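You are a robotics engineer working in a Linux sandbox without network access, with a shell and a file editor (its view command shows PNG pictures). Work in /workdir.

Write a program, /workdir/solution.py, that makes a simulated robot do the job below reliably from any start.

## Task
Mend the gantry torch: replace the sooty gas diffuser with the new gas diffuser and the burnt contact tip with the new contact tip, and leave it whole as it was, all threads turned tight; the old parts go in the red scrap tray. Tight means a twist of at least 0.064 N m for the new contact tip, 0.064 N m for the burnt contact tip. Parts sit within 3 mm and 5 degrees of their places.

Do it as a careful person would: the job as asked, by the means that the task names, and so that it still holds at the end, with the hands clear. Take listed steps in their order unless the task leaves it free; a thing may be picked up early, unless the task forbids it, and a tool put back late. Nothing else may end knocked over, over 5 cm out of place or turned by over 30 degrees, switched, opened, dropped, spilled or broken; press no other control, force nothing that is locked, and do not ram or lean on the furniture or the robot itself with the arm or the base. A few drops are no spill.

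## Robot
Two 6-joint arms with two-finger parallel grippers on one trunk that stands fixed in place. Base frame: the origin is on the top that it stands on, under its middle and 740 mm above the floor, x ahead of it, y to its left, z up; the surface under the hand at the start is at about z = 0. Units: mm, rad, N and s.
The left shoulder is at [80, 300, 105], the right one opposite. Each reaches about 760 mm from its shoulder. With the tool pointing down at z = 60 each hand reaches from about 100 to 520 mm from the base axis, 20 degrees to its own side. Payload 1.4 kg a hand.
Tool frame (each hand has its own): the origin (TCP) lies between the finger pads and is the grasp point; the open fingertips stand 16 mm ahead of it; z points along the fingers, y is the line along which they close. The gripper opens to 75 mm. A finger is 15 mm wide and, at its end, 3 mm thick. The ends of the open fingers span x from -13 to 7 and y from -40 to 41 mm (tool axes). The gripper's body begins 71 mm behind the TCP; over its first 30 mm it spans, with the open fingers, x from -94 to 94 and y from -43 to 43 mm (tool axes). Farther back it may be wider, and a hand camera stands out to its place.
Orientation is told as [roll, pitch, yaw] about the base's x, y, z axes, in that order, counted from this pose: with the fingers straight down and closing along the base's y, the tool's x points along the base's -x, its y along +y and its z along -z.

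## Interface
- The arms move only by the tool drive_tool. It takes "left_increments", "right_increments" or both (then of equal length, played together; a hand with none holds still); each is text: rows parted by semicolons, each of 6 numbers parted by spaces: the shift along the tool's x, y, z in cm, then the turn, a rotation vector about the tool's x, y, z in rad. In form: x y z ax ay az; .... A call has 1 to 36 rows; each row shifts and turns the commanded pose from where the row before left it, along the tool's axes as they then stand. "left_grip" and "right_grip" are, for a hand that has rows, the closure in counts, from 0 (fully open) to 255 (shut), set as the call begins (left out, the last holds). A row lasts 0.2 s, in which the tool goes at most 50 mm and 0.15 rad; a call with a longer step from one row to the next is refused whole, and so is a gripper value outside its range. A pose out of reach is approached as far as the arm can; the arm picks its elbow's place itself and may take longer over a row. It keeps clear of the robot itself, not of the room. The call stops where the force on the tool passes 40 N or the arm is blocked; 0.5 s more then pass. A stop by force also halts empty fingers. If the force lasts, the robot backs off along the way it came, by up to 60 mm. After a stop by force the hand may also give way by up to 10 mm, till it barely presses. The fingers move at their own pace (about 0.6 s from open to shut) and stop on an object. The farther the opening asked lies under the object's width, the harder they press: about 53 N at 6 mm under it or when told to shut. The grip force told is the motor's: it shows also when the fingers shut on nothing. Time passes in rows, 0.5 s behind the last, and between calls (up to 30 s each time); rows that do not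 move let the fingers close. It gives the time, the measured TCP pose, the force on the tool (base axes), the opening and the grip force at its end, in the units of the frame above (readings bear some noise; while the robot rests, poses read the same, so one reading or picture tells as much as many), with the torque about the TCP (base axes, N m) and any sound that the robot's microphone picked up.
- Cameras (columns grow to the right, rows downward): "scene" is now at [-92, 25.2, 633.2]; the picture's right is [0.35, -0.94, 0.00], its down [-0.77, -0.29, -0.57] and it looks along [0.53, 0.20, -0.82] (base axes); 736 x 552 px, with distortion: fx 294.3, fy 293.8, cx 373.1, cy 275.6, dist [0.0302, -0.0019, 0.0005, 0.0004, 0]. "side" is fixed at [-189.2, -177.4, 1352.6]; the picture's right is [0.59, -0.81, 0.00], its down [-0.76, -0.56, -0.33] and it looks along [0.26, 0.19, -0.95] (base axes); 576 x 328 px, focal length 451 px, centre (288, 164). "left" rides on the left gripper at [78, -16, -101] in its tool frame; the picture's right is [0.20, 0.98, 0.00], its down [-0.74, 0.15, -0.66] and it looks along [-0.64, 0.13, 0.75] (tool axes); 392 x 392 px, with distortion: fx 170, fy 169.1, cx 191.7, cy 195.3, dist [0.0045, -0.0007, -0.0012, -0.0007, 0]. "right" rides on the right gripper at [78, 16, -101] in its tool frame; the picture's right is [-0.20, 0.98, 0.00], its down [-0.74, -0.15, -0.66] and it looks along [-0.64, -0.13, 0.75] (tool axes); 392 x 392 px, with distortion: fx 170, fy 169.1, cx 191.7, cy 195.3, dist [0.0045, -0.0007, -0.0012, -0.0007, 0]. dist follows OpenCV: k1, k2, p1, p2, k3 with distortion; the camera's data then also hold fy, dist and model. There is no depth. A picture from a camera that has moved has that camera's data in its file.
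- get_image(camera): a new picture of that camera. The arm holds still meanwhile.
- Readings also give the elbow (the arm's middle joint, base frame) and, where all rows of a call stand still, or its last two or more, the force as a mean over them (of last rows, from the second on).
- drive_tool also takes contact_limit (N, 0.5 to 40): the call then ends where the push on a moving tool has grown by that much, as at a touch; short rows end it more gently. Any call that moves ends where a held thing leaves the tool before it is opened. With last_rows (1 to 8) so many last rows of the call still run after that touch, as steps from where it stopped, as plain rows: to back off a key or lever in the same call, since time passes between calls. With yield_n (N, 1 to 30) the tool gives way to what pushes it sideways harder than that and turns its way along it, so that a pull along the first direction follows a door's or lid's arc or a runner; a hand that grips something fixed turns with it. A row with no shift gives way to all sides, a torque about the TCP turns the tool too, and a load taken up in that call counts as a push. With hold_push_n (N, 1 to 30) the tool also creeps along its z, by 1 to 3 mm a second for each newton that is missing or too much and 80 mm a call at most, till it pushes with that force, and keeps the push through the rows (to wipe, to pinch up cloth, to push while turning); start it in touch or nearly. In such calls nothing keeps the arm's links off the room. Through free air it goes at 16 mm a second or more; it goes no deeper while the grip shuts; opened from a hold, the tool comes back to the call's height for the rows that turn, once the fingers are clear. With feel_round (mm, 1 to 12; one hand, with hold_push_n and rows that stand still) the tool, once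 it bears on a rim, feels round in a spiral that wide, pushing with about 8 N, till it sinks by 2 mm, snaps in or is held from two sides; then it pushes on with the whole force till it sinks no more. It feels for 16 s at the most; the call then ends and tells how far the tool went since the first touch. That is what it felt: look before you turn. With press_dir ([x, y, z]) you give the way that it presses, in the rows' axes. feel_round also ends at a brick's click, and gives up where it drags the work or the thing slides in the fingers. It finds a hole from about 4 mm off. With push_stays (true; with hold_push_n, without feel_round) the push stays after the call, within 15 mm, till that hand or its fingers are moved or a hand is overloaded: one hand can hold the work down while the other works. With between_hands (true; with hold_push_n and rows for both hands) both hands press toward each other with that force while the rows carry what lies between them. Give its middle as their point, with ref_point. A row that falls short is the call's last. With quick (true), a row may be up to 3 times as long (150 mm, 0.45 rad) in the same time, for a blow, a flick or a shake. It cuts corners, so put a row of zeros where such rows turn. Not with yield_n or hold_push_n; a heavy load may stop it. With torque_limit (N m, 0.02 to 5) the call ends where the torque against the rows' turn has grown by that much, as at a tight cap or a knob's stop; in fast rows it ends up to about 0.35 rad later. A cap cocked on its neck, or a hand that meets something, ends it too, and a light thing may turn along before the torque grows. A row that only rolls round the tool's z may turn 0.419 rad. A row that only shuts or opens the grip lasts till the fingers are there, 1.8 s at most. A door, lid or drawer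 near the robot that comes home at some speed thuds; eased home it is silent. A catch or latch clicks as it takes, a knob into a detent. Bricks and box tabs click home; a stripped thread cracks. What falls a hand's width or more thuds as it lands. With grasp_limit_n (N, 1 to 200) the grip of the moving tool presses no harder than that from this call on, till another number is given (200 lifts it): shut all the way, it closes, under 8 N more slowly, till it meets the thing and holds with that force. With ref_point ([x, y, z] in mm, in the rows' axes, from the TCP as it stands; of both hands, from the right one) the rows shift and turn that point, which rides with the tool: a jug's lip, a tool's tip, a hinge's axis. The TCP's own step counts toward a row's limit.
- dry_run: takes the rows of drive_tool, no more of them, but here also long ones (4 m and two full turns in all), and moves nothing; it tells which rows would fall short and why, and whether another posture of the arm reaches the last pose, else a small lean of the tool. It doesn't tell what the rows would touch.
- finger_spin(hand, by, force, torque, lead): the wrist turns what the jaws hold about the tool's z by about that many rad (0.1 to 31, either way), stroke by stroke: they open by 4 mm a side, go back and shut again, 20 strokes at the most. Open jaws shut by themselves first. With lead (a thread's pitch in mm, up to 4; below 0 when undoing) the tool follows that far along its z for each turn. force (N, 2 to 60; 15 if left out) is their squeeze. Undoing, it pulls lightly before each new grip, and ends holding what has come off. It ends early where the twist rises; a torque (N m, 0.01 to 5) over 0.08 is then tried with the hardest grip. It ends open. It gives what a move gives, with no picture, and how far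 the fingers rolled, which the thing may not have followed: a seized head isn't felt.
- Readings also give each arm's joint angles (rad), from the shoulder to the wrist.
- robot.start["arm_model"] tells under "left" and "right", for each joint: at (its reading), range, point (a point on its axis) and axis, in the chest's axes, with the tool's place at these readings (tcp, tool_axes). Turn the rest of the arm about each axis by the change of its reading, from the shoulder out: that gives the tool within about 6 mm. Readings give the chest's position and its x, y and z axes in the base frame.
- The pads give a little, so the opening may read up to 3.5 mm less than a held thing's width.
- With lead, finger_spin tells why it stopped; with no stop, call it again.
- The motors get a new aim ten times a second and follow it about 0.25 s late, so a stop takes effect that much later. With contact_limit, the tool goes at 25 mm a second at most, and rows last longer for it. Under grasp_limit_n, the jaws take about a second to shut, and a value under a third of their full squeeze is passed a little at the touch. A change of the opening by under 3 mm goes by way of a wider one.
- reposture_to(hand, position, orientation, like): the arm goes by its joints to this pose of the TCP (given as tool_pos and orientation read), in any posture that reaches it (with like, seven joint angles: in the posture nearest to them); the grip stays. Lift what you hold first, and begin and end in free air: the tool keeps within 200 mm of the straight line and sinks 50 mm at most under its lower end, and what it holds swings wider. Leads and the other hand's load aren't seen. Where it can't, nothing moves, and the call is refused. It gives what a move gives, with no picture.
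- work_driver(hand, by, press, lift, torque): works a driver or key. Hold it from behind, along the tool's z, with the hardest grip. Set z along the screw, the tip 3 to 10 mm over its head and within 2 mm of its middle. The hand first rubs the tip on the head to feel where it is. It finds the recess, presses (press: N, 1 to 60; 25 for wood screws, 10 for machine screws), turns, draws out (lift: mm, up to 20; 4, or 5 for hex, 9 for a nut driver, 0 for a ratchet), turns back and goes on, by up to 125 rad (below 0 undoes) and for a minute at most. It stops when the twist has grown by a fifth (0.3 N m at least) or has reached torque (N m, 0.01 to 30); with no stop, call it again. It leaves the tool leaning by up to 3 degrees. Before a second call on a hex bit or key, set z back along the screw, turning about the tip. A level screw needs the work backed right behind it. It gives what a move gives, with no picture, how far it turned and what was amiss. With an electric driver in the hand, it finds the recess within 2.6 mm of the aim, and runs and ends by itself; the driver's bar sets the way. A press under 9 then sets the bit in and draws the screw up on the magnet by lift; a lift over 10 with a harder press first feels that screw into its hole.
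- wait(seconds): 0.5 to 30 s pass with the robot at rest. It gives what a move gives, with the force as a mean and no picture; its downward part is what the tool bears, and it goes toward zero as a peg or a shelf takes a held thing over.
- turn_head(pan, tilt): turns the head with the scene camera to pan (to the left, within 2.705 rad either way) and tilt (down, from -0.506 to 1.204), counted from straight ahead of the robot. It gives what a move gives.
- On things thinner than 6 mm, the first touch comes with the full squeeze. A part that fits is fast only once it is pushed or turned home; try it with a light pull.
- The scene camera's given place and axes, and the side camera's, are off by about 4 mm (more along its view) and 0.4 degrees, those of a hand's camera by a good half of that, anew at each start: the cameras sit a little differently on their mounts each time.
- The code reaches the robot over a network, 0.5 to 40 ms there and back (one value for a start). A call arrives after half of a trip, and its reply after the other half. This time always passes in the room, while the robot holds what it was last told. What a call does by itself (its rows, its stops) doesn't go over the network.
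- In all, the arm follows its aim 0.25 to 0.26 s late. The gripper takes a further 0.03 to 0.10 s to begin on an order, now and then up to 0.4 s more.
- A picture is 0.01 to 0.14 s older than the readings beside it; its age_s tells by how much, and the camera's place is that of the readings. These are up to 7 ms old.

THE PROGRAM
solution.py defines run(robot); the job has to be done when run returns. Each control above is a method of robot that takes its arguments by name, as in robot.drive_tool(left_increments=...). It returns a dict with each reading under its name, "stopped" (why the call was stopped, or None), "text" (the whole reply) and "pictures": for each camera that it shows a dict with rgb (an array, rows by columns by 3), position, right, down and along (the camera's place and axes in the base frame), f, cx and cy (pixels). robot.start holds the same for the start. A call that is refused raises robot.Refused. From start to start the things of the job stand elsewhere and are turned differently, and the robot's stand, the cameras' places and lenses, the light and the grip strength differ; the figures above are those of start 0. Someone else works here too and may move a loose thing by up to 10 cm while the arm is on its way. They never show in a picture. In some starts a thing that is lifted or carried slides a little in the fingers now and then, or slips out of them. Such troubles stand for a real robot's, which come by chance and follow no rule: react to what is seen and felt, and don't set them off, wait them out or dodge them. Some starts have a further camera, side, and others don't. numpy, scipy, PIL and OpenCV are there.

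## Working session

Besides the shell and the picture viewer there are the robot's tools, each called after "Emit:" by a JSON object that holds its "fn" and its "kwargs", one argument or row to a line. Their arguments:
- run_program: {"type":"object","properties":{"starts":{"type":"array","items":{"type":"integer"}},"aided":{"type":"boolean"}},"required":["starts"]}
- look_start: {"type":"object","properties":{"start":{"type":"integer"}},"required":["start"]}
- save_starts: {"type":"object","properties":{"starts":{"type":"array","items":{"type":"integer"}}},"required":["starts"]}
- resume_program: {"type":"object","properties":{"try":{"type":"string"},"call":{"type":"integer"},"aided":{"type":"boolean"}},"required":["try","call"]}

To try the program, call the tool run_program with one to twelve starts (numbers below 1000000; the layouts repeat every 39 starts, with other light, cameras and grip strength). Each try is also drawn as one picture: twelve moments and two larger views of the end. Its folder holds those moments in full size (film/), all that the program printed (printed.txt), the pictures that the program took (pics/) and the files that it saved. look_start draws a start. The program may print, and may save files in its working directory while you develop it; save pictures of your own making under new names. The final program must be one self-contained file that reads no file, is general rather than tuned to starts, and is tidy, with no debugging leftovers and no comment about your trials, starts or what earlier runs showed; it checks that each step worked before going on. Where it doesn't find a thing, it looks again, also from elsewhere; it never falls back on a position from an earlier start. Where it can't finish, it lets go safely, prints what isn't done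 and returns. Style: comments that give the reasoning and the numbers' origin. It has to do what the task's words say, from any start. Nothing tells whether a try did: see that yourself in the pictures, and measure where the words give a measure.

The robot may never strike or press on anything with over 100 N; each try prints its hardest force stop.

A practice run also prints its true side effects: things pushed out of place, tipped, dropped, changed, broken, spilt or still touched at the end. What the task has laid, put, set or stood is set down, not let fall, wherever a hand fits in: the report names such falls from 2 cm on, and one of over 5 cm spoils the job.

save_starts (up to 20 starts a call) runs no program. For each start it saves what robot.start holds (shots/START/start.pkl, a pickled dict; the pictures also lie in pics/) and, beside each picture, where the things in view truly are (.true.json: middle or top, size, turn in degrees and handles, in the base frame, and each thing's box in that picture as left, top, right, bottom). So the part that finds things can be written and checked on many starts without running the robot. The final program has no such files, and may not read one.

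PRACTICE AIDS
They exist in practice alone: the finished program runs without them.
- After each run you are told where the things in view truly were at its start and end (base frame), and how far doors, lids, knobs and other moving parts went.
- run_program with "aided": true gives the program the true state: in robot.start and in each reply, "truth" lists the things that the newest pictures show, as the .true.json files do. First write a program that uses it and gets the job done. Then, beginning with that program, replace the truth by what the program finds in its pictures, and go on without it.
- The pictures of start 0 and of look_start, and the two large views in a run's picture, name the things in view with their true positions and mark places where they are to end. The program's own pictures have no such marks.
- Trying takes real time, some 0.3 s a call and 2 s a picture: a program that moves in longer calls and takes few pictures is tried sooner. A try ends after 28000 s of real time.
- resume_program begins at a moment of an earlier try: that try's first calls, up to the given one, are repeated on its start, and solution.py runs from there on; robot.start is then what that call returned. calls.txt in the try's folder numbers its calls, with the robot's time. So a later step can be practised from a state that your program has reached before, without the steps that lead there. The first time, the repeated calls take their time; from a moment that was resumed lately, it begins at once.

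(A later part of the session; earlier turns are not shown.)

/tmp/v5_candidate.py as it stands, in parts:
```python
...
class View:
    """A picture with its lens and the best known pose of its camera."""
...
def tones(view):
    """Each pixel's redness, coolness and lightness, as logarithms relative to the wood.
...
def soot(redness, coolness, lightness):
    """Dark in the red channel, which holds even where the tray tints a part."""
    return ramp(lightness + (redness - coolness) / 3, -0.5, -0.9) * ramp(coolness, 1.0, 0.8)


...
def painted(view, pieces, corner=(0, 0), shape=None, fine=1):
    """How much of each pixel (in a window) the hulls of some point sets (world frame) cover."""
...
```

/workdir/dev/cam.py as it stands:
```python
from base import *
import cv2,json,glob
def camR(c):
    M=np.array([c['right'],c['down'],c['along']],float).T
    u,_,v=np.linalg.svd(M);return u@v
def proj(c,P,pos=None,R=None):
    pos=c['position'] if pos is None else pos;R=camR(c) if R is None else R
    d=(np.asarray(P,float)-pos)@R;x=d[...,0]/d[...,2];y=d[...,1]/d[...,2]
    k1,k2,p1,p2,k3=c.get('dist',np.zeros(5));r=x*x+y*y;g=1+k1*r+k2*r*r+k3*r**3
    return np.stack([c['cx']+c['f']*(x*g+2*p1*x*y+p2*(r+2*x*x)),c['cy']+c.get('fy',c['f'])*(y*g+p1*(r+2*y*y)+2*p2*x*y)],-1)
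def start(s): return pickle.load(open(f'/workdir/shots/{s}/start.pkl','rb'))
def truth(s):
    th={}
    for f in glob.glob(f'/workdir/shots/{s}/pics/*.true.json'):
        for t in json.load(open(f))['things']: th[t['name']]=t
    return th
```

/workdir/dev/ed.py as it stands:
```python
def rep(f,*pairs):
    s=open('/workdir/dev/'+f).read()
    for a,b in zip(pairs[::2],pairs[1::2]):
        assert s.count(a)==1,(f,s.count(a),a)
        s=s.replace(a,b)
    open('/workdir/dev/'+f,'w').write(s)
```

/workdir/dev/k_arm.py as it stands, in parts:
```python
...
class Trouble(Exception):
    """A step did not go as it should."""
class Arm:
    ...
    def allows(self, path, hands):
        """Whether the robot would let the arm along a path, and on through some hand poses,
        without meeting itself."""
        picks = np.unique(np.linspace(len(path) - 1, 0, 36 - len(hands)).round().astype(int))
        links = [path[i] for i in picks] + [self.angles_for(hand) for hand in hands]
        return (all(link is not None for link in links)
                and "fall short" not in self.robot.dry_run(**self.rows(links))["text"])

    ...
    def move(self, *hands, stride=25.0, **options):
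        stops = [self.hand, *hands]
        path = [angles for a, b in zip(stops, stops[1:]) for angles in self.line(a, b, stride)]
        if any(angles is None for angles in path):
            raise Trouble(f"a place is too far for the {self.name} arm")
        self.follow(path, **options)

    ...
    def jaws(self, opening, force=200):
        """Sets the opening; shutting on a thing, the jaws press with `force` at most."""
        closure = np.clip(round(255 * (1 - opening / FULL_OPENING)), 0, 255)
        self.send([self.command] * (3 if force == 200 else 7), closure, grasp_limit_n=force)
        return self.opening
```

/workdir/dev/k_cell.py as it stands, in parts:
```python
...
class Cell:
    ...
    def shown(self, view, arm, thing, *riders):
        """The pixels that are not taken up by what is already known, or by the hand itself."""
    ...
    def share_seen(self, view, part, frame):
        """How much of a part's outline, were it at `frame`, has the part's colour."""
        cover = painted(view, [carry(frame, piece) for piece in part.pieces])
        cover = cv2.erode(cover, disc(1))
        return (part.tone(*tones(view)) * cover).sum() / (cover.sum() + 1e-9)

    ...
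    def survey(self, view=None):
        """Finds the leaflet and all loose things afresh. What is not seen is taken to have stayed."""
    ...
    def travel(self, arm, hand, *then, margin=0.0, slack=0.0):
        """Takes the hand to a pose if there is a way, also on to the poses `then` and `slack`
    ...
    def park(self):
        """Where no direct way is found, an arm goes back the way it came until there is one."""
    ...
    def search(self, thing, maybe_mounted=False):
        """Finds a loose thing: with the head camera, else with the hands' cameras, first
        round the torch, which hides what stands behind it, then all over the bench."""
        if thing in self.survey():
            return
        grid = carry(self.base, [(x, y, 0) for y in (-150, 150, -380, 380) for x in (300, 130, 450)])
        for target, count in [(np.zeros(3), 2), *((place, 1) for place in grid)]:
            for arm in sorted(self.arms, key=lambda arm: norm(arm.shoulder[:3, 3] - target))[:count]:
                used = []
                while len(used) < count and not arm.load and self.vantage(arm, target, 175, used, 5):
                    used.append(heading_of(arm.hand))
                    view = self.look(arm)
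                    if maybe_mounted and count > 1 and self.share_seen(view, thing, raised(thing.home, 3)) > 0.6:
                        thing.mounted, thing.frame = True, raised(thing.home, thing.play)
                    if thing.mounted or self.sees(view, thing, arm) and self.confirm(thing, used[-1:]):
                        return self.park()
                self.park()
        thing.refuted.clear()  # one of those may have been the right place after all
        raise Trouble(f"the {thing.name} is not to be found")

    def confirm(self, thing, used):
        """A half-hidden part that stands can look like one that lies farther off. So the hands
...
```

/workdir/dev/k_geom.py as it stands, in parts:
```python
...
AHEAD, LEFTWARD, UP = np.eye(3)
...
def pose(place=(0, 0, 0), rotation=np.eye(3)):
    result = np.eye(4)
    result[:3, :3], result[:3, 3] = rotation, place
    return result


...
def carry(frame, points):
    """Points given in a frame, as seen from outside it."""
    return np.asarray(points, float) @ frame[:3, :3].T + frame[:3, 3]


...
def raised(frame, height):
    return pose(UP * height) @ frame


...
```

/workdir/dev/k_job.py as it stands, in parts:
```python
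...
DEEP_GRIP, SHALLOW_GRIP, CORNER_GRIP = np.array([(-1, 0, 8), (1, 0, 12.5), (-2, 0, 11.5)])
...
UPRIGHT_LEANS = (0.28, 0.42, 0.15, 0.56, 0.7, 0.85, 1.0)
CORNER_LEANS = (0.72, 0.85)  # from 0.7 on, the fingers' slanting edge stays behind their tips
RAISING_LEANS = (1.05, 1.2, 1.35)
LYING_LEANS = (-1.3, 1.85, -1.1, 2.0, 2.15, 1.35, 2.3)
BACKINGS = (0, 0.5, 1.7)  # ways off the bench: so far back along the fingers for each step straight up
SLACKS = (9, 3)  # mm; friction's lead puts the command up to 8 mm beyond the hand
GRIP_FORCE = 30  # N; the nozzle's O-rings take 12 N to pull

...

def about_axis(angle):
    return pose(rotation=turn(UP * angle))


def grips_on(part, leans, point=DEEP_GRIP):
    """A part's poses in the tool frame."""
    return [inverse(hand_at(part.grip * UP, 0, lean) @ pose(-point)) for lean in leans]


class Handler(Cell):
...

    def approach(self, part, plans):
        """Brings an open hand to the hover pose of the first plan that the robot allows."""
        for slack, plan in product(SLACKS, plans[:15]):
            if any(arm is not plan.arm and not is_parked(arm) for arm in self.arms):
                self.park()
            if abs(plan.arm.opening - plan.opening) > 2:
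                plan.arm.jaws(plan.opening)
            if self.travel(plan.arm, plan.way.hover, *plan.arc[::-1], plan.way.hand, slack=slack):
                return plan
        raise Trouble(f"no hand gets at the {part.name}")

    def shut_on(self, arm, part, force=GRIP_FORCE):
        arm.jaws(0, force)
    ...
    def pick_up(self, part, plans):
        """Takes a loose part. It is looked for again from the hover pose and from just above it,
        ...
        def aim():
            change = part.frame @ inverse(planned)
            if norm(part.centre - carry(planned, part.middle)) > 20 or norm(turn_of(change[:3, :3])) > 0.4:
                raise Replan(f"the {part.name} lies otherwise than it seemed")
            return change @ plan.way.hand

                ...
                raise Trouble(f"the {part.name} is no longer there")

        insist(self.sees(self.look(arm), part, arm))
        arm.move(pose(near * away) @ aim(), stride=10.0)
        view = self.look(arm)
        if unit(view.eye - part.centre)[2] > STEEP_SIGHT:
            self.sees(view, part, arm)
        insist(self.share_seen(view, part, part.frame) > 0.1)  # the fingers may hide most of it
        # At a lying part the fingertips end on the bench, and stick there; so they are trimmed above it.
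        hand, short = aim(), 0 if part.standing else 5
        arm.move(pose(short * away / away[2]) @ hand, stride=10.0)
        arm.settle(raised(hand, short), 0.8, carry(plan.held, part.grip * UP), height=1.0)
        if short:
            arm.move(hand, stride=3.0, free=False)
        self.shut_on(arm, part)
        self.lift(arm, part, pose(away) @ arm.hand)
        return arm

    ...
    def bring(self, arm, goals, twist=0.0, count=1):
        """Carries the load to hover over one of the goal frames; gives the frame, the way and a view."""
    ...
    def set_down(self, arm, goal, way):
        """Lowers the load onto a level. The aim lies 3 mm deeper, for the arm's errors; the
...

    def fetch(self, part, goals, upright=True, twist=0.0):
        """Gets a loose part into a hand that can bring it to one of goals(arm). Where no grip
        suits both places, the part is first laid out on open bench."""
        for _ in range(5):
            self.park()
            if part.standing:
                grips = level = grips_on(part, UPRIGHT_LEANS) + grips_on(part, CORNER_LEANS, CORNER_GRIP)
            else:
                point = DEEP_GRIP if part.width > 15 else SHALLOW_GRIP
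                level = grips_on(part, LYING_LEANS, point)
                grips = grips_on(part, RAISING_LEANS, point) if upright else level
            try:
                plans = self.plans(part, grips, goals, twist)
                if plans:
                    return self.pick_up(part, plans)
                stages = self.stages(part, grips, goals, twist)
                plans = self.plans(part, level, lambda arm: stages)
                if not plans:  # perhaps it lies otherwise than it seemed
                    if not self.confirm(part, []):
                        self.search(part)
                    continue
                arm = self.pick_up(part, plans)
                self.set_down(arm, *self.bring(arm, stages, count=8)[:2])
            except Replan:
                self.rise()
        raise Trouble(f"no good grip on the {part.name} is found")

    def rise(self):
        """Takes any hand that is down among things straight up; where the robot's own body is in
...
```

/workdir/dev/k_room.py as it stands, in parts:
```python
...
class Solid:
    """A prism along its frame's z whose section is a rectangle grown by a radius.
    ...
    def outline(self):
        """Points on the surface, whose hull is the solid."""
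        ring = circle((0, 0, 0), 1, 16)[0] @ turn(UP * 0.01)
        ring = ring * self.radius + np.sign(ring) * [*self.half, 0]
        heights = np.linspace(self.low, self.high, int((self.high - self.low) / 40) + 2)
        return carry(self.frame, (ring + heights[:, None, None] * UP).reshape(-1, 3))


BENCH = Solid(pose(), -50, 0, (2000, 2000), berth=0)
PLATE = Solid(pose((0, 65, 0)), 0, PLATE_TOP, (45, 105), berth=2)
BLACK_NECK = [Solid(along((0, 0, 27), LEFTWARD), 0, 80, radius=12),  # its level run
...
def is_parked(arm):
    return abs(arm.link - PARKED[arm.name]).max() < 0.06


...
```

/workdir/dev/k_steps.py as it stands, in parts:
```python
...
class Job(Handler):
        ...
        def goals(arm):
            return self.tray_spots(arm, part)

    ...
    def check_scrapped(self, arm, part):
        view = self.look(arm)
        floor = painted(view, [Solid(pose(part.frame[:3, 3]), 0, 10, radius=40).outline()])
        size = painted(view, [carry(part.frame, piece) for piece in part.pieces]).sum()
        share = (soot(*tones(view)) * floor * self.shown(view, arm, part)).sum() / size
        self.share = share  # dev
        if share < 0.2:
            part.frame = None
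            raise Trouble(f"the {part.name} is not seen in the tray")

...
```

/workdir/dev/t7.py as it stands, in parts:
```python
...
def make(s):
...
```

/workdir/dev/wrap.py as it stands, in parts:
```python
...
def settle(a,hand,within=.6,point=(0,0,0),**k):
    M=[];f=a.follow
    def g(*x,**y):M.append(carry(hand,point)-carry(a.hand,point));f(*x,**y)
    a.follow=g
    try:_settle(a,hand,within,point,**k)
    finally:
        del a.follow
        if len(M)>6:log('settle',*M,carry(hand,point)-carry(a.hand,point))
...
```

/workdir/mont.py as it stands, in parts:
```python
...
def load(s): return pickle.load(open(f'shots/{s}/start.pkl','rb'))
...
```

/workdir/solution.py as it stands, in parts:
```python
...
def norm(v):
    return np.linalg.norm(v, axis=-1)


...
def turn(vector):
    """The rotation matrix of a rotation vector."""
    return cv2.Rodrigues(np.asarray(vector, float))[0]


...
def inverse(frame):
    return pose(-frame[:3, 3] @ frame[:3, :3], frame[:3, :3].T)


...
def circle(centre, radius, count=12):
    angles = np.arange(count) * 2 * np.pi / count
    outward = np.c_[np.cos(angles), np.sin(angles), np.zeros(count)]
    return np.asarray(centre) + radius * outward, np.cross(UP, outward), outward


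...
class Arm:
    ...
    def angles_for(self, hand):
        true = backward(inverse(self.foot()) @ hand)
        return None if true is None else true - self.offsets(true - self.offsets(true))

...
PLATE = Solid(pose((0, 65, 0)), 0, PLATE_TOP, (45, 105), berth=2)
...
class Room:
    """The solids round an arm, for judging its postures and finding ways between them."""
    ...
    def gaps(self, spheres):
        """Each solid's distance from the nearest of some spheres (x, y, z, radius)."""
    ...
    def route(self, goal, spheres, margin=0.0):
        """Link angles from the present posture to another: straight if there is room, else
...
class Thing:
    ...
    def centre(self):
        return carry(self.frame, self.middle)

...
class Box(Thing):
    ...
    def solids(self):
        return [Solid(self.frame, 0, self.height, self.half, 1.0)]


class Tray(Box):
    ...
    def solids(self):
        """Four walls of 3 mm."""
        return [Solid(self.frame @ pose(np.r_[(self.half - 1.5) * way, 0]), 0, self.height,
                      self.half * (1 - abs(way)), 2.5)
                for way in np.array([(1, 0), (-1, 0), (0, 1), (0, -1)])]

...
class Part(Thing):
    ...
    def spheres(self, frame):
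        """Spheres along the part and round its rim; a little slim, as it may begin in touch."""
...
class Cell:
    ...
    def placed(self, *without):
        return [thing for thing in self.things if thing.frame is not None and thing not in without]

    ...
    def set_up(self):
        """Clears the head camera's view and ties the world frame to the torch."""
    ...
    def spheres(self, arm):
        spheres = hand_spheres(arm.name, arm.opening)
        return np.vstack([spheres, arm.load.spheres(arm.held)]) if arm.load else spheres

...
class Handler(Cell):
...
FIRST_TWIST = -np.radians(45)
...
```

```bash
cd /workdir/dev && mkdir -p bak_pre5 && cp k_*.py wrap.py bak_pre5/ && cat > e.py <<'EOF'
from ed import rep
rep('k_job.py',
'''LYING_LEANS = (-1.3, 1.85, -1.1, 2.0, 2.15, 1.35, 2.3)
''','''LYING_LEANS = (-1.3, 1.85, -1.1, 2.0, 2.15, 1.35, 2.3)
# Close to an arm's own column, the hand must be upright or lean the other way, to keep its body off it.
CRAMPED_LEANS, CRAMPED_LYING_LEANS = (0.0, -0.25, -0.5), (1.57, -1.57, -1.85, 1.1, -2.05)
''',
'''    def approach(self, part, plans):
        """Brings an open hand to the hover pose of the first plan that the robot allows."""
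        for slack, plan in product(SLACKS, plans[:15]):
            if any(arm is not plan.arm and not is_parked(arm) for arm in self.arms):
                self.park()
            if abs(plan.arm.opening - plan.opening) > 2:
                plan.arm.jaws(plan.opening)
            if self.travel(plan.arm, plan.way.hover, *plan.arc[::-1], plan.way.hand, slack=slack):
                return plan
        raise Trouble(f"no hand gets at the {part.name}")
''','''    def approach(self, part, plans):
        """Brings an open hand to the hover pose of the first plan that the robot allows."""
        for first in range(0, len(plans), 15):
            for slack, plan in product(SLACKS, plans[first:first + 15]):
                if any(arm is not plan.arm and not is_parked(arm) for arm in self.arms):
                    self.park()
                if abs(plan.arm.opening - plan.opening) > 2:
                    plan.arm.jaws(plan.opening)
                if self.travel(plan.arm, plan.way.hover, *plan.arc[::-1], plan.way.hand, slack=slack):
                    return plan
        raise NoAccess(f"no hand gets at the {part.name}")
''',
'''def about_axis(angle):''','''class NoAccess(Trouble):
    """The robot allows none of the plans."""


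def about_axis(angle):''',
'''        # At a lying part the fingertips end on the bench, and stick there; so they are trimmed above it.
        hand, short = aim(), 0 if part.standing else 5
        arm.move(pose(short * away / away[2]) @ hand, stride=10.0)
        arm.settle(raised(hand, short), 0.8, carry(plan.held, part.grip * UP), height=1.0)
        if short:
            arm.move(hand, stride=3.0, free=False)
''','''        # Fingertips that meet the plate's edge, or the bench at a lying part, stick there;
        # so they are trimmed above it.
        hand, point = aim(), carry(plan.held, part.grip * UP)
        above = pose((10 if part.standing else 5) * away / away[2]) @ hand
        arm.move(above, stride=10.0)
        if part.standing:
            arm.settle(above, 2.0, point, height=3.0)
            arm.move(hand, stride=10.0)
            arm.settle(hand, 0.8, point, height=1.0)
        else:
            arm.settle(raised(hand, 5), 0.8, point, height=1.0)
            arm.move(hand, stride=3.0, free=False)
''',
'''    def fetch(self, part, goals, upright=True, twist=0.0):
        """Gets a loose part into a hand that can bring it to one of goals(arm). Where no grip
        suits both places, the part is first laid out on open bench."""
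        for _ in range(5):
            self.park()
            if part.standing:
                grips = level = grips_on(part, UPRIGHT_LEANS) + grips_on(part, CORNER_LEANS, CORNER_GRIP)
            else:
                point = DEEP_GRIP if part.width > 15 else SHALLOW_GRIP
                level = grips_on(part, LYING_LEANS, point)
                grips = grips_on(part, RAISING_LEANS, point) if upright else level
            try:
                plans = self.plans(part, grips, goals, twist)
                if plans:
                    return self.pick_up(part, plans)
                stages = self.stages(part, grips, goals, twist)
                plans = self.plans(part, level, lambda arm: stages)
                if not plans:  # perhaps it lies otherwise than it seemed
                    if not self.confirm(part, []):
                        self.search(part)
                    continue
                arm = self.pick_up(part, plans)
                self.set_down(arm, *self.bring(arm, stages, count=8)[:2])
            except Replan:
                self.rise()
        raise Trouble(f"no good grip on the {part.name} is found")
''','''    def lay_out(self, part, stages, *choices):
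        """Moves a part to one of its stages, with the first choice of grips that gets at it."""
        for grips in choices:
            with suppress(NoAccess):
                arm = self.pick_up(part, self.plans(part, grips, lambda arm: stages))
                return self.set_down(arm, *self.bring(arm, stages, count=8)[:2])
        if not self.confirm(part, []):  # perhaps it lies otherwise than it seemed
            self.search(part)

    def fetch(self, part, goals, upright=True, twist=0.0):
        """Gets a loose part into a hand that can bring it to one of goals(arm). Where no grip
        suits both places, the part is first laid out on open bench."""
        for _ in range(5):
            self.park()
            if part.standing:
                grips = level = grips_on(part, UPRIGHT_LEANS) + grips_on(part, CORNER_LEANS, CORNER_GRIP)
                cramped = grips_on(part, CRAMPED_LEANS)
            else:
                point = DEEP_GRIP if part.width > 15 else SHALLOW_GRIP
                level, cramped = grips_on(part, LYING_LEANS, point), grips_on(part, CRAMPED_LYING_LEANS, point)
                grips = grips_on(part, RAISING_LEANS, point) if upright else level
            try:
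                with suppress(NoAccess):
                    return self.pick_up(part, self.plans(part, grips, goals, twist))
                self.lay_out(part, self.stages(part, grips, goals, twist), level, cramped)
            except Replan:
                self.rise()
        raise Trouble(f"no good grip on the {part.name} is found")
''')
rep('k_room.py','(45, 105), berth=2)','(45, 105), berth=5)')
rep('k_steps.py','''        floor = painted(view, [Solid(pose(part.frame[:3, 3]), 0, 10, radius=40).outline()])
        size = painted(view, [carry(part.frame, piece) for piece in part.pieces]).sum()
        share = (soot(*tones(view)) * floor * self.shown(view, arm, part)).sum() / size
        self.share = share  # dev
        if share < 0.2:
''','''        shown = self.shown(view, arm, part)  # the other scrap may stand in front of it
        floor = painted(view, [Solid(pose(part.frame[:3, 3]), 0, 10, radius=40).outline()])
        size = (painted(view, [carry(part.frame, piece) for piece in part.pieces]) * shown).sum()
        self.share = (soot(*tones(view)) * floor * shown).sum() / (size + 1e-9)  # dev
        if (soot(*tones(view)) * floor * shown).sum() < 0.2 * size:
''')
rep('k_cell.py','''        round the torch, which hides what stands behind it, then all over the bench."""
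        if thing in self.survey():
            return
''','''        round the torch, which hides what stands behind it, then all over the bench. To the
        head camera, a part on the torch looks like one on the bench behind it."""
        def on_torch(view):
            return maybe_mounted and self.share_seen(view, thing, raised(thing.home, 3)) > 0.6

        if thing in self.survey() and not on_torch(self.overview):
            return
''','''                    if maybe_mounted and count > 1 and self.share_seen(view, thing, raised(thing.home, 3)) > 0.6:
''','''                    if count > 1 and on_torch(view):
''')
EOF
python3 e.py; cat head.txt; head -20 k_geom.py; grep -n "share_seen" ../runs/056_start*/log.txt | head -40
```

```text
"""Mends the gantry torch: nozzle off, burnt tip and sooty diffuser into the scrap tray,
new diffuser on, new tip screwed in tight, nozzle pressed back on.

The arms' readings are off by degrees, while the parts fit within a millimetre or two. So the
hand cameras measure each arm's errors against the torch's blue plate, all through the job,
and all moves are planned in joint angles, where the joints' friction can be allowed for.
Every step checks its result, and after trouble takes up from what is then seen.
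"""

import copy
from collections import namedtuple
from itertools import product

import cv2
import numpy as np
from scipy.linalg import block_diag
from scipy.ndimage import map_coordinates
from scipy.spatial.transform import Rotation

# ---------------------------------------------------------------------------
# Geometry. Poses are 4x4 matrices, lengths mm, angles rad.
# ---------------------------------------------------------------------------

AHEAD, LEFTWARD, UP = np.eye(3)
FLAT = np.array([1.0, 1.0, 0.0])


def norm(v):
    return np.linalg.norm(v, axis=-1)
../runs/056_start165/log.txt:163: 256  548 share_seen new gas diffuser 0.76
../runs/056_start165/log.txt:178: 263  563 share_seen new gas diffuser 0.72
../runs/056_start165/log.txt:180: 268  577 share_seen new gas diffuser 0.75
../runs/056_start165/log.txt:246: 329  692 share_seen new contact tip 0.97
../runs/056_start165/log.txt:282: 465  996 share_seen new contact tip 0.97
../runs/056_start166/log.txt:230: 410  790 share_seen new gas diffuser 0.76
../runs/056_start166/log.txt:245: 417  805 share_seen new gas diffuser 0.71
../runs/056_start166/log.txt:247: 422  818 share_seen new gas diffuser 0.76
../runs/056_start166/log.txt:300: 478  917 share_seen new contact tip 0.38
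../runs/056_start166/log.txt:303: 481  923 share_seen new contact tip 0.97
../runs/056_start166/log.txt:337: 600 1196 share_seen new contact tip 0.97
../runs/056_start167/log.txt:178: 267  565 share_seen new gas diffuser 0.79
../runs/056_start167/log.txt:193: 274  582 share_seen new gas diffuser 0.75
../runs/056_start167/log.txt:195: 279  595 share_seen new gas diffuser 0.80
../runs/056_start167/log.txt:247: 327  692 share_seen new contact tip 0.71
../runs/056_start167/log.txt:283: 458  987 share_seen new contact tip 0.92
../runs/056_start196/log.txt:163: 257  542 share_seen new gas diffuser 0.73
../runs/056_start196/log.txt:178: 264  557 share_seen new gas diffuser 0.68
../runs/056_start196/log.txt:180: 269  570 share_seen new gas diffuser 0.74
../runs/056_start196/log.txt:257: 354  734 share_seen new contact tip 0.98
../runs/056_start196/log.txt:293: 490 1032 share_seen new contact tip 0.96
../runs/056_start203/log.txt:163: 262  542 share_seen new gas diffuser 0.76
../runs/056_start203/log.txt:178: 269  557 share_seen new gas diffuser 0.70
../runs/056_start203/log.txt:180: 274  570 share_seen new gas diffuser 0.75
../runs/056_start203/log.txt:236: 328  676 share_seen new contact tip 0.94
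../runs/056_start203/log.txt:272: 463  985 share_seen new contact tip 0.93
```

```bash
cd /workdir/dev && sed -i 's/^from collections import namedtuple$/from collections import namedtuple\nfrom contextlib import suppress/' k_geom.py && cat v.py && cat > t36.py <<'EOF'
from k_steps import *
import pickle,glob,sys
from cam import start
class R:start=start(0)
j=Job(R)
def mk(r):
    v=View.__new__(View);v.rgb=r['rgb'].astype(np.float32);v.focal,v.centre,v.dist,v.frame=r['focal'],r['centre'],r['dist'],r['frame'];return v
for d in sorted(glob.glob('../runs/05[2-6]_start*')):
    try:L=pickle.load(open(d+'/rec.pkl','rb'))
    except Exception as e:continue
    o={}
    for r in L:
        if r['tag']!='survey':continue
        v=mk(r)
        for p in j.new_tip,j.new_diffuser,j.nozzle,j.old_tip,j.old_diffuser:
            f=r['things'][p.name];nz=r['things']['nozzle'];on=f is not None and f[2,3]>50
            if p is not j.nozzle and (nz is None or nz[2,3]>50):continue
            o.setdefault(p.name[:3]+p.name[-3:],{}).setdefault('?' if f is None else '+' if on else '-',[]).append(j.share_seen(v,p,raised(p.home,3)))
    print(d[-12:],' | '.join(k+' '+' '.join('%s%.2f'%(s,(max if s=='-' else min)(x)) for s,x in sorted(e.items())) for k,e in o.items()))
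EOF
python3 t36.py
```

```text
# v.py run idx[:box] ...   draws recorded views with the believed things
from k_steps import *
from show import draw,load,out,unrec,around
import sys,glob
def runs(n):
    n,s=n.split('_');return f'{int(n):03d}_start{s}'
PROF={'nozzle':NOZZLE,'burnt contact tip':TIP,'new contact tip':TIP,'sooty gas diffuser':DIFFUSER,'new gas diffuser':DIFFUSER}
if __name__=='__main__':
  T=[]
  for a in sys.argv[1:]:
    if a[0]=='r':L=load(runs(a[1:]));continue
    i,*z=a.split(':');l=L[int(i)];v=unrec(l);S=[]
    F=dict(l['things'])
    if l['load']:F[l['load']]=l['hand']@l['held']
    for n,f in F.items():
        if f is not None and n in PROF:
            try:S.append(v.project(silhouette(PROF[n],carry(inverse(f),v.eye),5)[0],f))
            except Exception:pass
    if z:
        q=z[0].split(',');w=int(q[-1]);p=np.array(q[:3],float) if len(q)>1 else carry(l['hand'],(0,0,10))
        T.append(cv2.resize(draw(v,S,max(1,480//w),around(v,p,w),.8,a),(480,480)))
    else:T.append(cv2.resize(draw(v,S,2,None,.8,a),(480,480)))
  out(T,min(len(T),3))
052_start140 nozzle +0.78 -0.27 | newtip +0.91 -0.15 | newser +0.57 -0.52 | burtip +0.93 -0.06 | sooser +0.50 -0.06
052_start141 nozzle +0.75 -0.24 ?0.81 | newtip +0.88 -0.10 | newser +0.62 -0.50 | burtip +0.96 -0.09 | sooser +0.49 -0.09
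052_start142 nozzle +0.80 -0.28 | newtip +0.93 -0.32 | newser +0.60 -0.32 | burtip +0.88 -0.04 | sooser +0.48 -0.13
052_start143 nozzle +0.76 -0.24 | newtip +0.85 -0.38 | newser +0.67 -0.20 | burtip +0.76 -0.00 | sooser +0.41 -0.05
052_start144 nozzle +0.78 -0.25 | newtip +0.89 -0.31 | newser +0.69 -0.40 | burtip +0.92 -0.03 | sooser +0.45 -0.04
052_start145 nozzle +0.80 -0.29 | newtip +0.89 -0.36 | newser +0.63 -0.39 | burtip +0.92 -0.05 | sooser +0.54 -0.12
052_start146 nozzle +0.81 -0.28 | newtip +0.88 -0.11 | newser +0.68 -0.38 | burtip +0.89 -0.04 | sooser +0.49 -0.07
052_start148 nozzle +0.79 -0.24 | newtip +0.85 -0.11 | newser +0.64 -0.51 | burtip +0.92 -0.07 | sooser +0.50 -0.12
052_start149 nozzle +0.78 -0.25 | newtip +0.89 -0.20 | newser +0.64 -0.28 | burtip +0.93 -0.03 | sooser +0.44 -0.03
052_start150 nozzle +0.65 -0.22 | newtip +0.85 -0.18 | newser +0.62 -0.52 | burtip +0.87 -0.04 | sooser +0.47 -0.08
052_start151 nozzle +0.76 -0.26 | newtip +0.85 -0.19 | newser +0.67 -0.30 | burtip +0.83 -0.02 | sooser +0.47 -0.03
052_start152 nozzle +0.83 -0.29 | newtip +0.96 -0.09 | newser +0.63 -0.49 | burtip +0.95 -0.04 | sooser +0.47 -0.07
053_start154 nozzle +0.79 -0.28 | newtip +0.89 -0.47 | newser +0.59 -0.43 | burtip +0.89 -0.07 | sooser +0.54 -0.10
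053_start155 nozzle +0.79 -0.25 | newtip +0.90 -0.18 | newser +0.64 -0.39 | burtip +0.86 -0.01 | sooser +0.42 -0.03
053_start156 nozzle +0.81 -0.28 | newtip +0.89 -0.28 | newser +0.62 -0.30 | burtip +0.91 -0.04 | sooser +0.44 -0.04
053_start157 nozzle +0.73 -0.27 | newtip +0.85 -0.24 | newser +0.66 -0.40 | burtip +0.89 -0.06 | sooser +0.46 -0.06
053_start159 nozzle +0.76 -0.26 | newtip +0.85 -0.35 | newser +0.61 -0.42 | burtip +0.90 -0.06 | sooser +0.54 -0.08
053_start162 nozzle +0.77 -0.27 | newtip +0.90 -0.14 | newser +0.64 -0.43 | burtip +0.93 -0.06 | sooser +0.52 -0.09
053_start164 nozzle +0.79 -0.25 | newtip +0.91 -0.32 | newser +0.63 -0.32 | burtip +0.88 -0.02 | sooser +0.42 -0.03
054_start160 nozzle +0.77 -0.38 | newtip +0.89 -0.07 | newser -0.39 | burtip +0.88 -0.04 | sooser +0.45 -0.07
054_start196 nozzle +0.73 -0.15 | newtip -0.18 | newser -0.50 | burtip +0.91 -0.03 | sooser +0.43 -0.09
054_start235 nozzle +0.72 -0.24 | newtip +0.92 -0.20 | newser +0.63 -0.48 | burtip +0.91 -0.05 | sooser +0.48 -0.10
054_start238 nozzle +0.78 -0.25 | newtip +0.86 -0.14 | newser +0.66 -0.29 | burtip +0.88 -0.03 | sooser +0.47 -0.03
054_start242 nozzle +0.80 -0.27 | newtip +0.92 -0.48 | newser +0.60 -0.45 | burtip +0.91 -0.08 | sooser +0.53 -0.09
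054_start277 nozzle +0.79 -0.27 | newtip +0.91 -0.13 | newser +0.64 -0.43 | burtip +0.92 -0.06 | sooser +0.48 -0.09
056_start160 nozzle +0.76 -0.15 | newtip -0.11 | newser -0.35 | burtip +0.92 -0.03 | sooser +0.48 -0.07
056_start165 nozzle +0.79 -0.27 | newtip +0.90 -0.91 ?0.90 | newser +0.60 -0.39 ?0.78 | burtip +0.90 -0.06 | sooser +0.53 -0.08
056_start166 nozzle +0.80 -0.27 | newtip +0.91 -0.94 ?0.93 | newser +0.63 -0.40 ?0.82 | burtip +0.93 -0.05 | sooser +0.47 -0.10
056_start167 nozzle +0.79 -0.29 | newtip +0.91 -0.95 ?0.94 | newser +0.60 -0.47 ?0.83 | burtip +0.94 -0.06 | sooser +0.50 -0.11
056_start196 nozzle +0.72 -0.24 | newtip +0.87 -0.80 ?0.81 | newser +0.64 -0.40 ?0.76 | burtip +0.87 -0.05 | sooser +0.45 -0.09
056_start203 nozzle +0.78 -0.27 | newtip +0.89 -0.94 ?0.93 | newser +0.60 -0.44 ?0.85 | burtip +0.92 -0.05 | sooser +0.45 -0.07
```

```bash
cd /workdir/dev && cat cam.py | head -20 && cat > probe_reach.py <<'EOF'
# development only: which pretended places of moved parts can be reached (the robot only judges, by dry_run)
import os
os.environ['OMP_NUM_THREADS']='1'
from t7 import *
import pickle
class Got(Exception):pass
def run(robot):
    real=Job(robot);real.set_up()
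    rng=np.random.default_rng(int(abs(robot.start['left_tool_pos'][0]*1000)))
    out=open('log.txt','w');t0=time.time();n=[0]
    def travel(j,arm,hand,*then,margin=0.,slack=0.):
        path=j.room(arm).route(arm.angles_for(hand),j.spheres(arm),margin)
        around=[pose(shift)@last for last in then[-1:] for shift in circle(-slack*UP,slack,4)[0]]
        n[0]+=1
        return path is not None and arm.allows(path,[*then,*around])
    Cell.travel=travel
    calls=[]
    def pick_up(j,part,plans):
        calls.append(len(plans));raise Got(j.approach(part,plans))
    Handler.pick_up=pick_up
    def confirm(j,*a):raise Got(None)
    Cell.confirm=confirm;Cell.park=lambda j:None
    while time.time()-t0<420:
        s=int(rng.integers(39));j=make(s);j.robot=robot;j.arms=real.arms
        for a in j.arms:a.shoulder=j.base@a.shoulder_in_base;a.errors*=0
        for p in j.old_tip,j.old_diffuser,j.nozzle:p.frame=None;p.mounted=False
        p=(j.new_diffuser,j.new_tip)[rng.integers(2)]
        if p is j.new_tip:j.new_diffuser.mounted=True;j.new_diffuser.frame=j.new_diffuser.home
        racked=p.centre[2]>25
        if racked:continue
        for _ in range(6):
            sh=turn(UP*rng.uniform(0,6.3))[:,0]*rng.uniform(40,100);c=p.centre+sh
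            b=carry(inverse(j.base),c);rc=min(norm(b[:2]-(60,y)) for y in(300,-300))
            if rc<150:break
        if rc>150 and rng.random()<.85:continue
        p.frame=pose(sh)@p.frame
        room=Room(j.arms[0],[PLATE]+j.fixtures+j.leaflet+[x for t in j.placed(p) for x in t.solids()])
        g=room.gaps(p.spheres(p.frame)).min()
        if g<3:continue
        calls.clear();n[0]=0;t1=time.time()
        try:j.fetch(p,lambda a:[p.home],twist=FIRST_TWIST*(p is j.new_tip))
        except Got as e:r=e.args[0]
        print(s,p.name,'up' if p.standing else 'lying',b[:2].astype(int),'rc%d gap%d'%(rc,g),calls,n[0],d([r] if r else []),'%ds'%(time.time()-t1),file=out,flush=True)
EOF
printf "import sys\nsys.path.insert(0,'/workdir/dev')\nfrom probe_reach import run\n" > ../solution.py
```

```text
from base import *
import cv2,json,glob
def camR(c):
    M=np.array([c['right'],c['down'],c['along']],float).T
    u,_,v=np.linalg.svd(M);return u@v
def proj(c,P,pos=None,R=None):
    pos=c['position'] if pos is None else pos;R=camR(c) if R is None else R
    d=(np.asarray(P,float)-pos)@R;x=d[...,0]/d[...,2];y=d[...,1]/d[...,2]
    k1,k2,p1,p2,k3=c.get('dist',np.zeros(5));r=x*x+y*y;g=1+k1*r+k2*r*r+k3*r**3
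    return np.stack([c['cx']+c['f']*(x*g+2*p1*x*y+p2*(r+2*x*x)),c['cy']+c.get('fy',c['f'])*(y*g+p1*(r+2*y*y)+2*p2*x*y)],-1)
def start(s): return pickle.load(open(f'/workdir/shots/{s}/start.pkl','rb'))
def truth(s):
    th={}
    for f in glob.glob(f'/workdir/shots/{s}/pics/*.true.json'):
        for t in json.load(open(f))['things']: th[t['name']]=t
    return th
```

Emit:
{"fn": "run_program", "kwargs": {
  "starts": [160,161]
}}

```text
start 160: the program ran to its end; ended at 232 s after 1263 calls; force stops 0; side effects: none; picture: runs/058_start160/film.png
truly, at the start (base frame, mm): new gas diffuser middle [200.0, -356.0, 10.0], turned -46.0 degrees; new contact tip middle [169.0, -131.0, 6.0], turned -56.0 degrees; long copper nozzle middle [280.0, -140.0, 103.0], turned -90.0 degrees; scrap top [270.0, 160.0, 4.0], turned -90.0 degrees; red scrap tray middle [270.0, 160.0, 16.0], turned -90.0 degrees; leaflet middle [464.0, -97.0, 133.0], turned -94.0 degrees
truly, at the end (base frame, mm): new gas diffuser middle [200.0, -356.0, 10.0], turned -46.0 degrees; new contact tip middle [169.0, -131.0, 6.0], turned -56.0 degrees; long copper nozzle middle [280.0, -140.0, 103.0], turned -90.0 degrees; burnt contact tip middle [280.0, -140.0, 117.0], turned -90.0 degrees; scrap top [270.0, 160.0, 4.0], turned -90.0 degrees; red scrap tray middle [270.0, 160.0, 16.0], turned -90.0 degrees; leaflet middle [464.0, -97.0, 133.0], turned -94.0 degrees

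start 161: the program ran to its end; ended at 232 s after 1170 calls; force stops 0; side effects: none; picture: runs/058_start161/film.png
truly, at the start (base frame, mm): new gas diffuser middle [109.0, -81.0, 10.0], turned 78.0 degrees; new contact tip middle [139.0, -212.0, 23.0], turned 144.0 degrees; long copper nozzle middle [180.0, -140.0, 103.0], turned -90.0 degrees; burnt contact tip middle [180.0, -140.0, 117.0], turned -90.0 degrees; scrap top [170.0, 160.0, 4.0], turned -90.0 degrees; leaflet middle [417.0, -142.0, 133.0], turned -88.0 degrees; red scrap tray middle [170.0, 160.0, 16.0], turned -90.0 degrees
truly, at the end (base frame, mm): new gas diffuser middle [109.0, -81.0, 10.0], turned 78.0 degrees; new contact tip middle [139.0, -212.0, 23.0], turned 144.0 degrees; long copper nozzle middle [180.0, -140.0, 103.0], turned -90.0 degrees; burnt contact tip middle [180.0, -140.0, 117.0], turned -90.0 degrees; scrap top [170.0, 160.0, 4.0], turned -90.0 degrees; red scrap tray middle [170.0, 160.0, 16.0], turned -90.0 degrees; leaflet middle [417.0, -142.0, 133.0], turned -88.0 degrees
```

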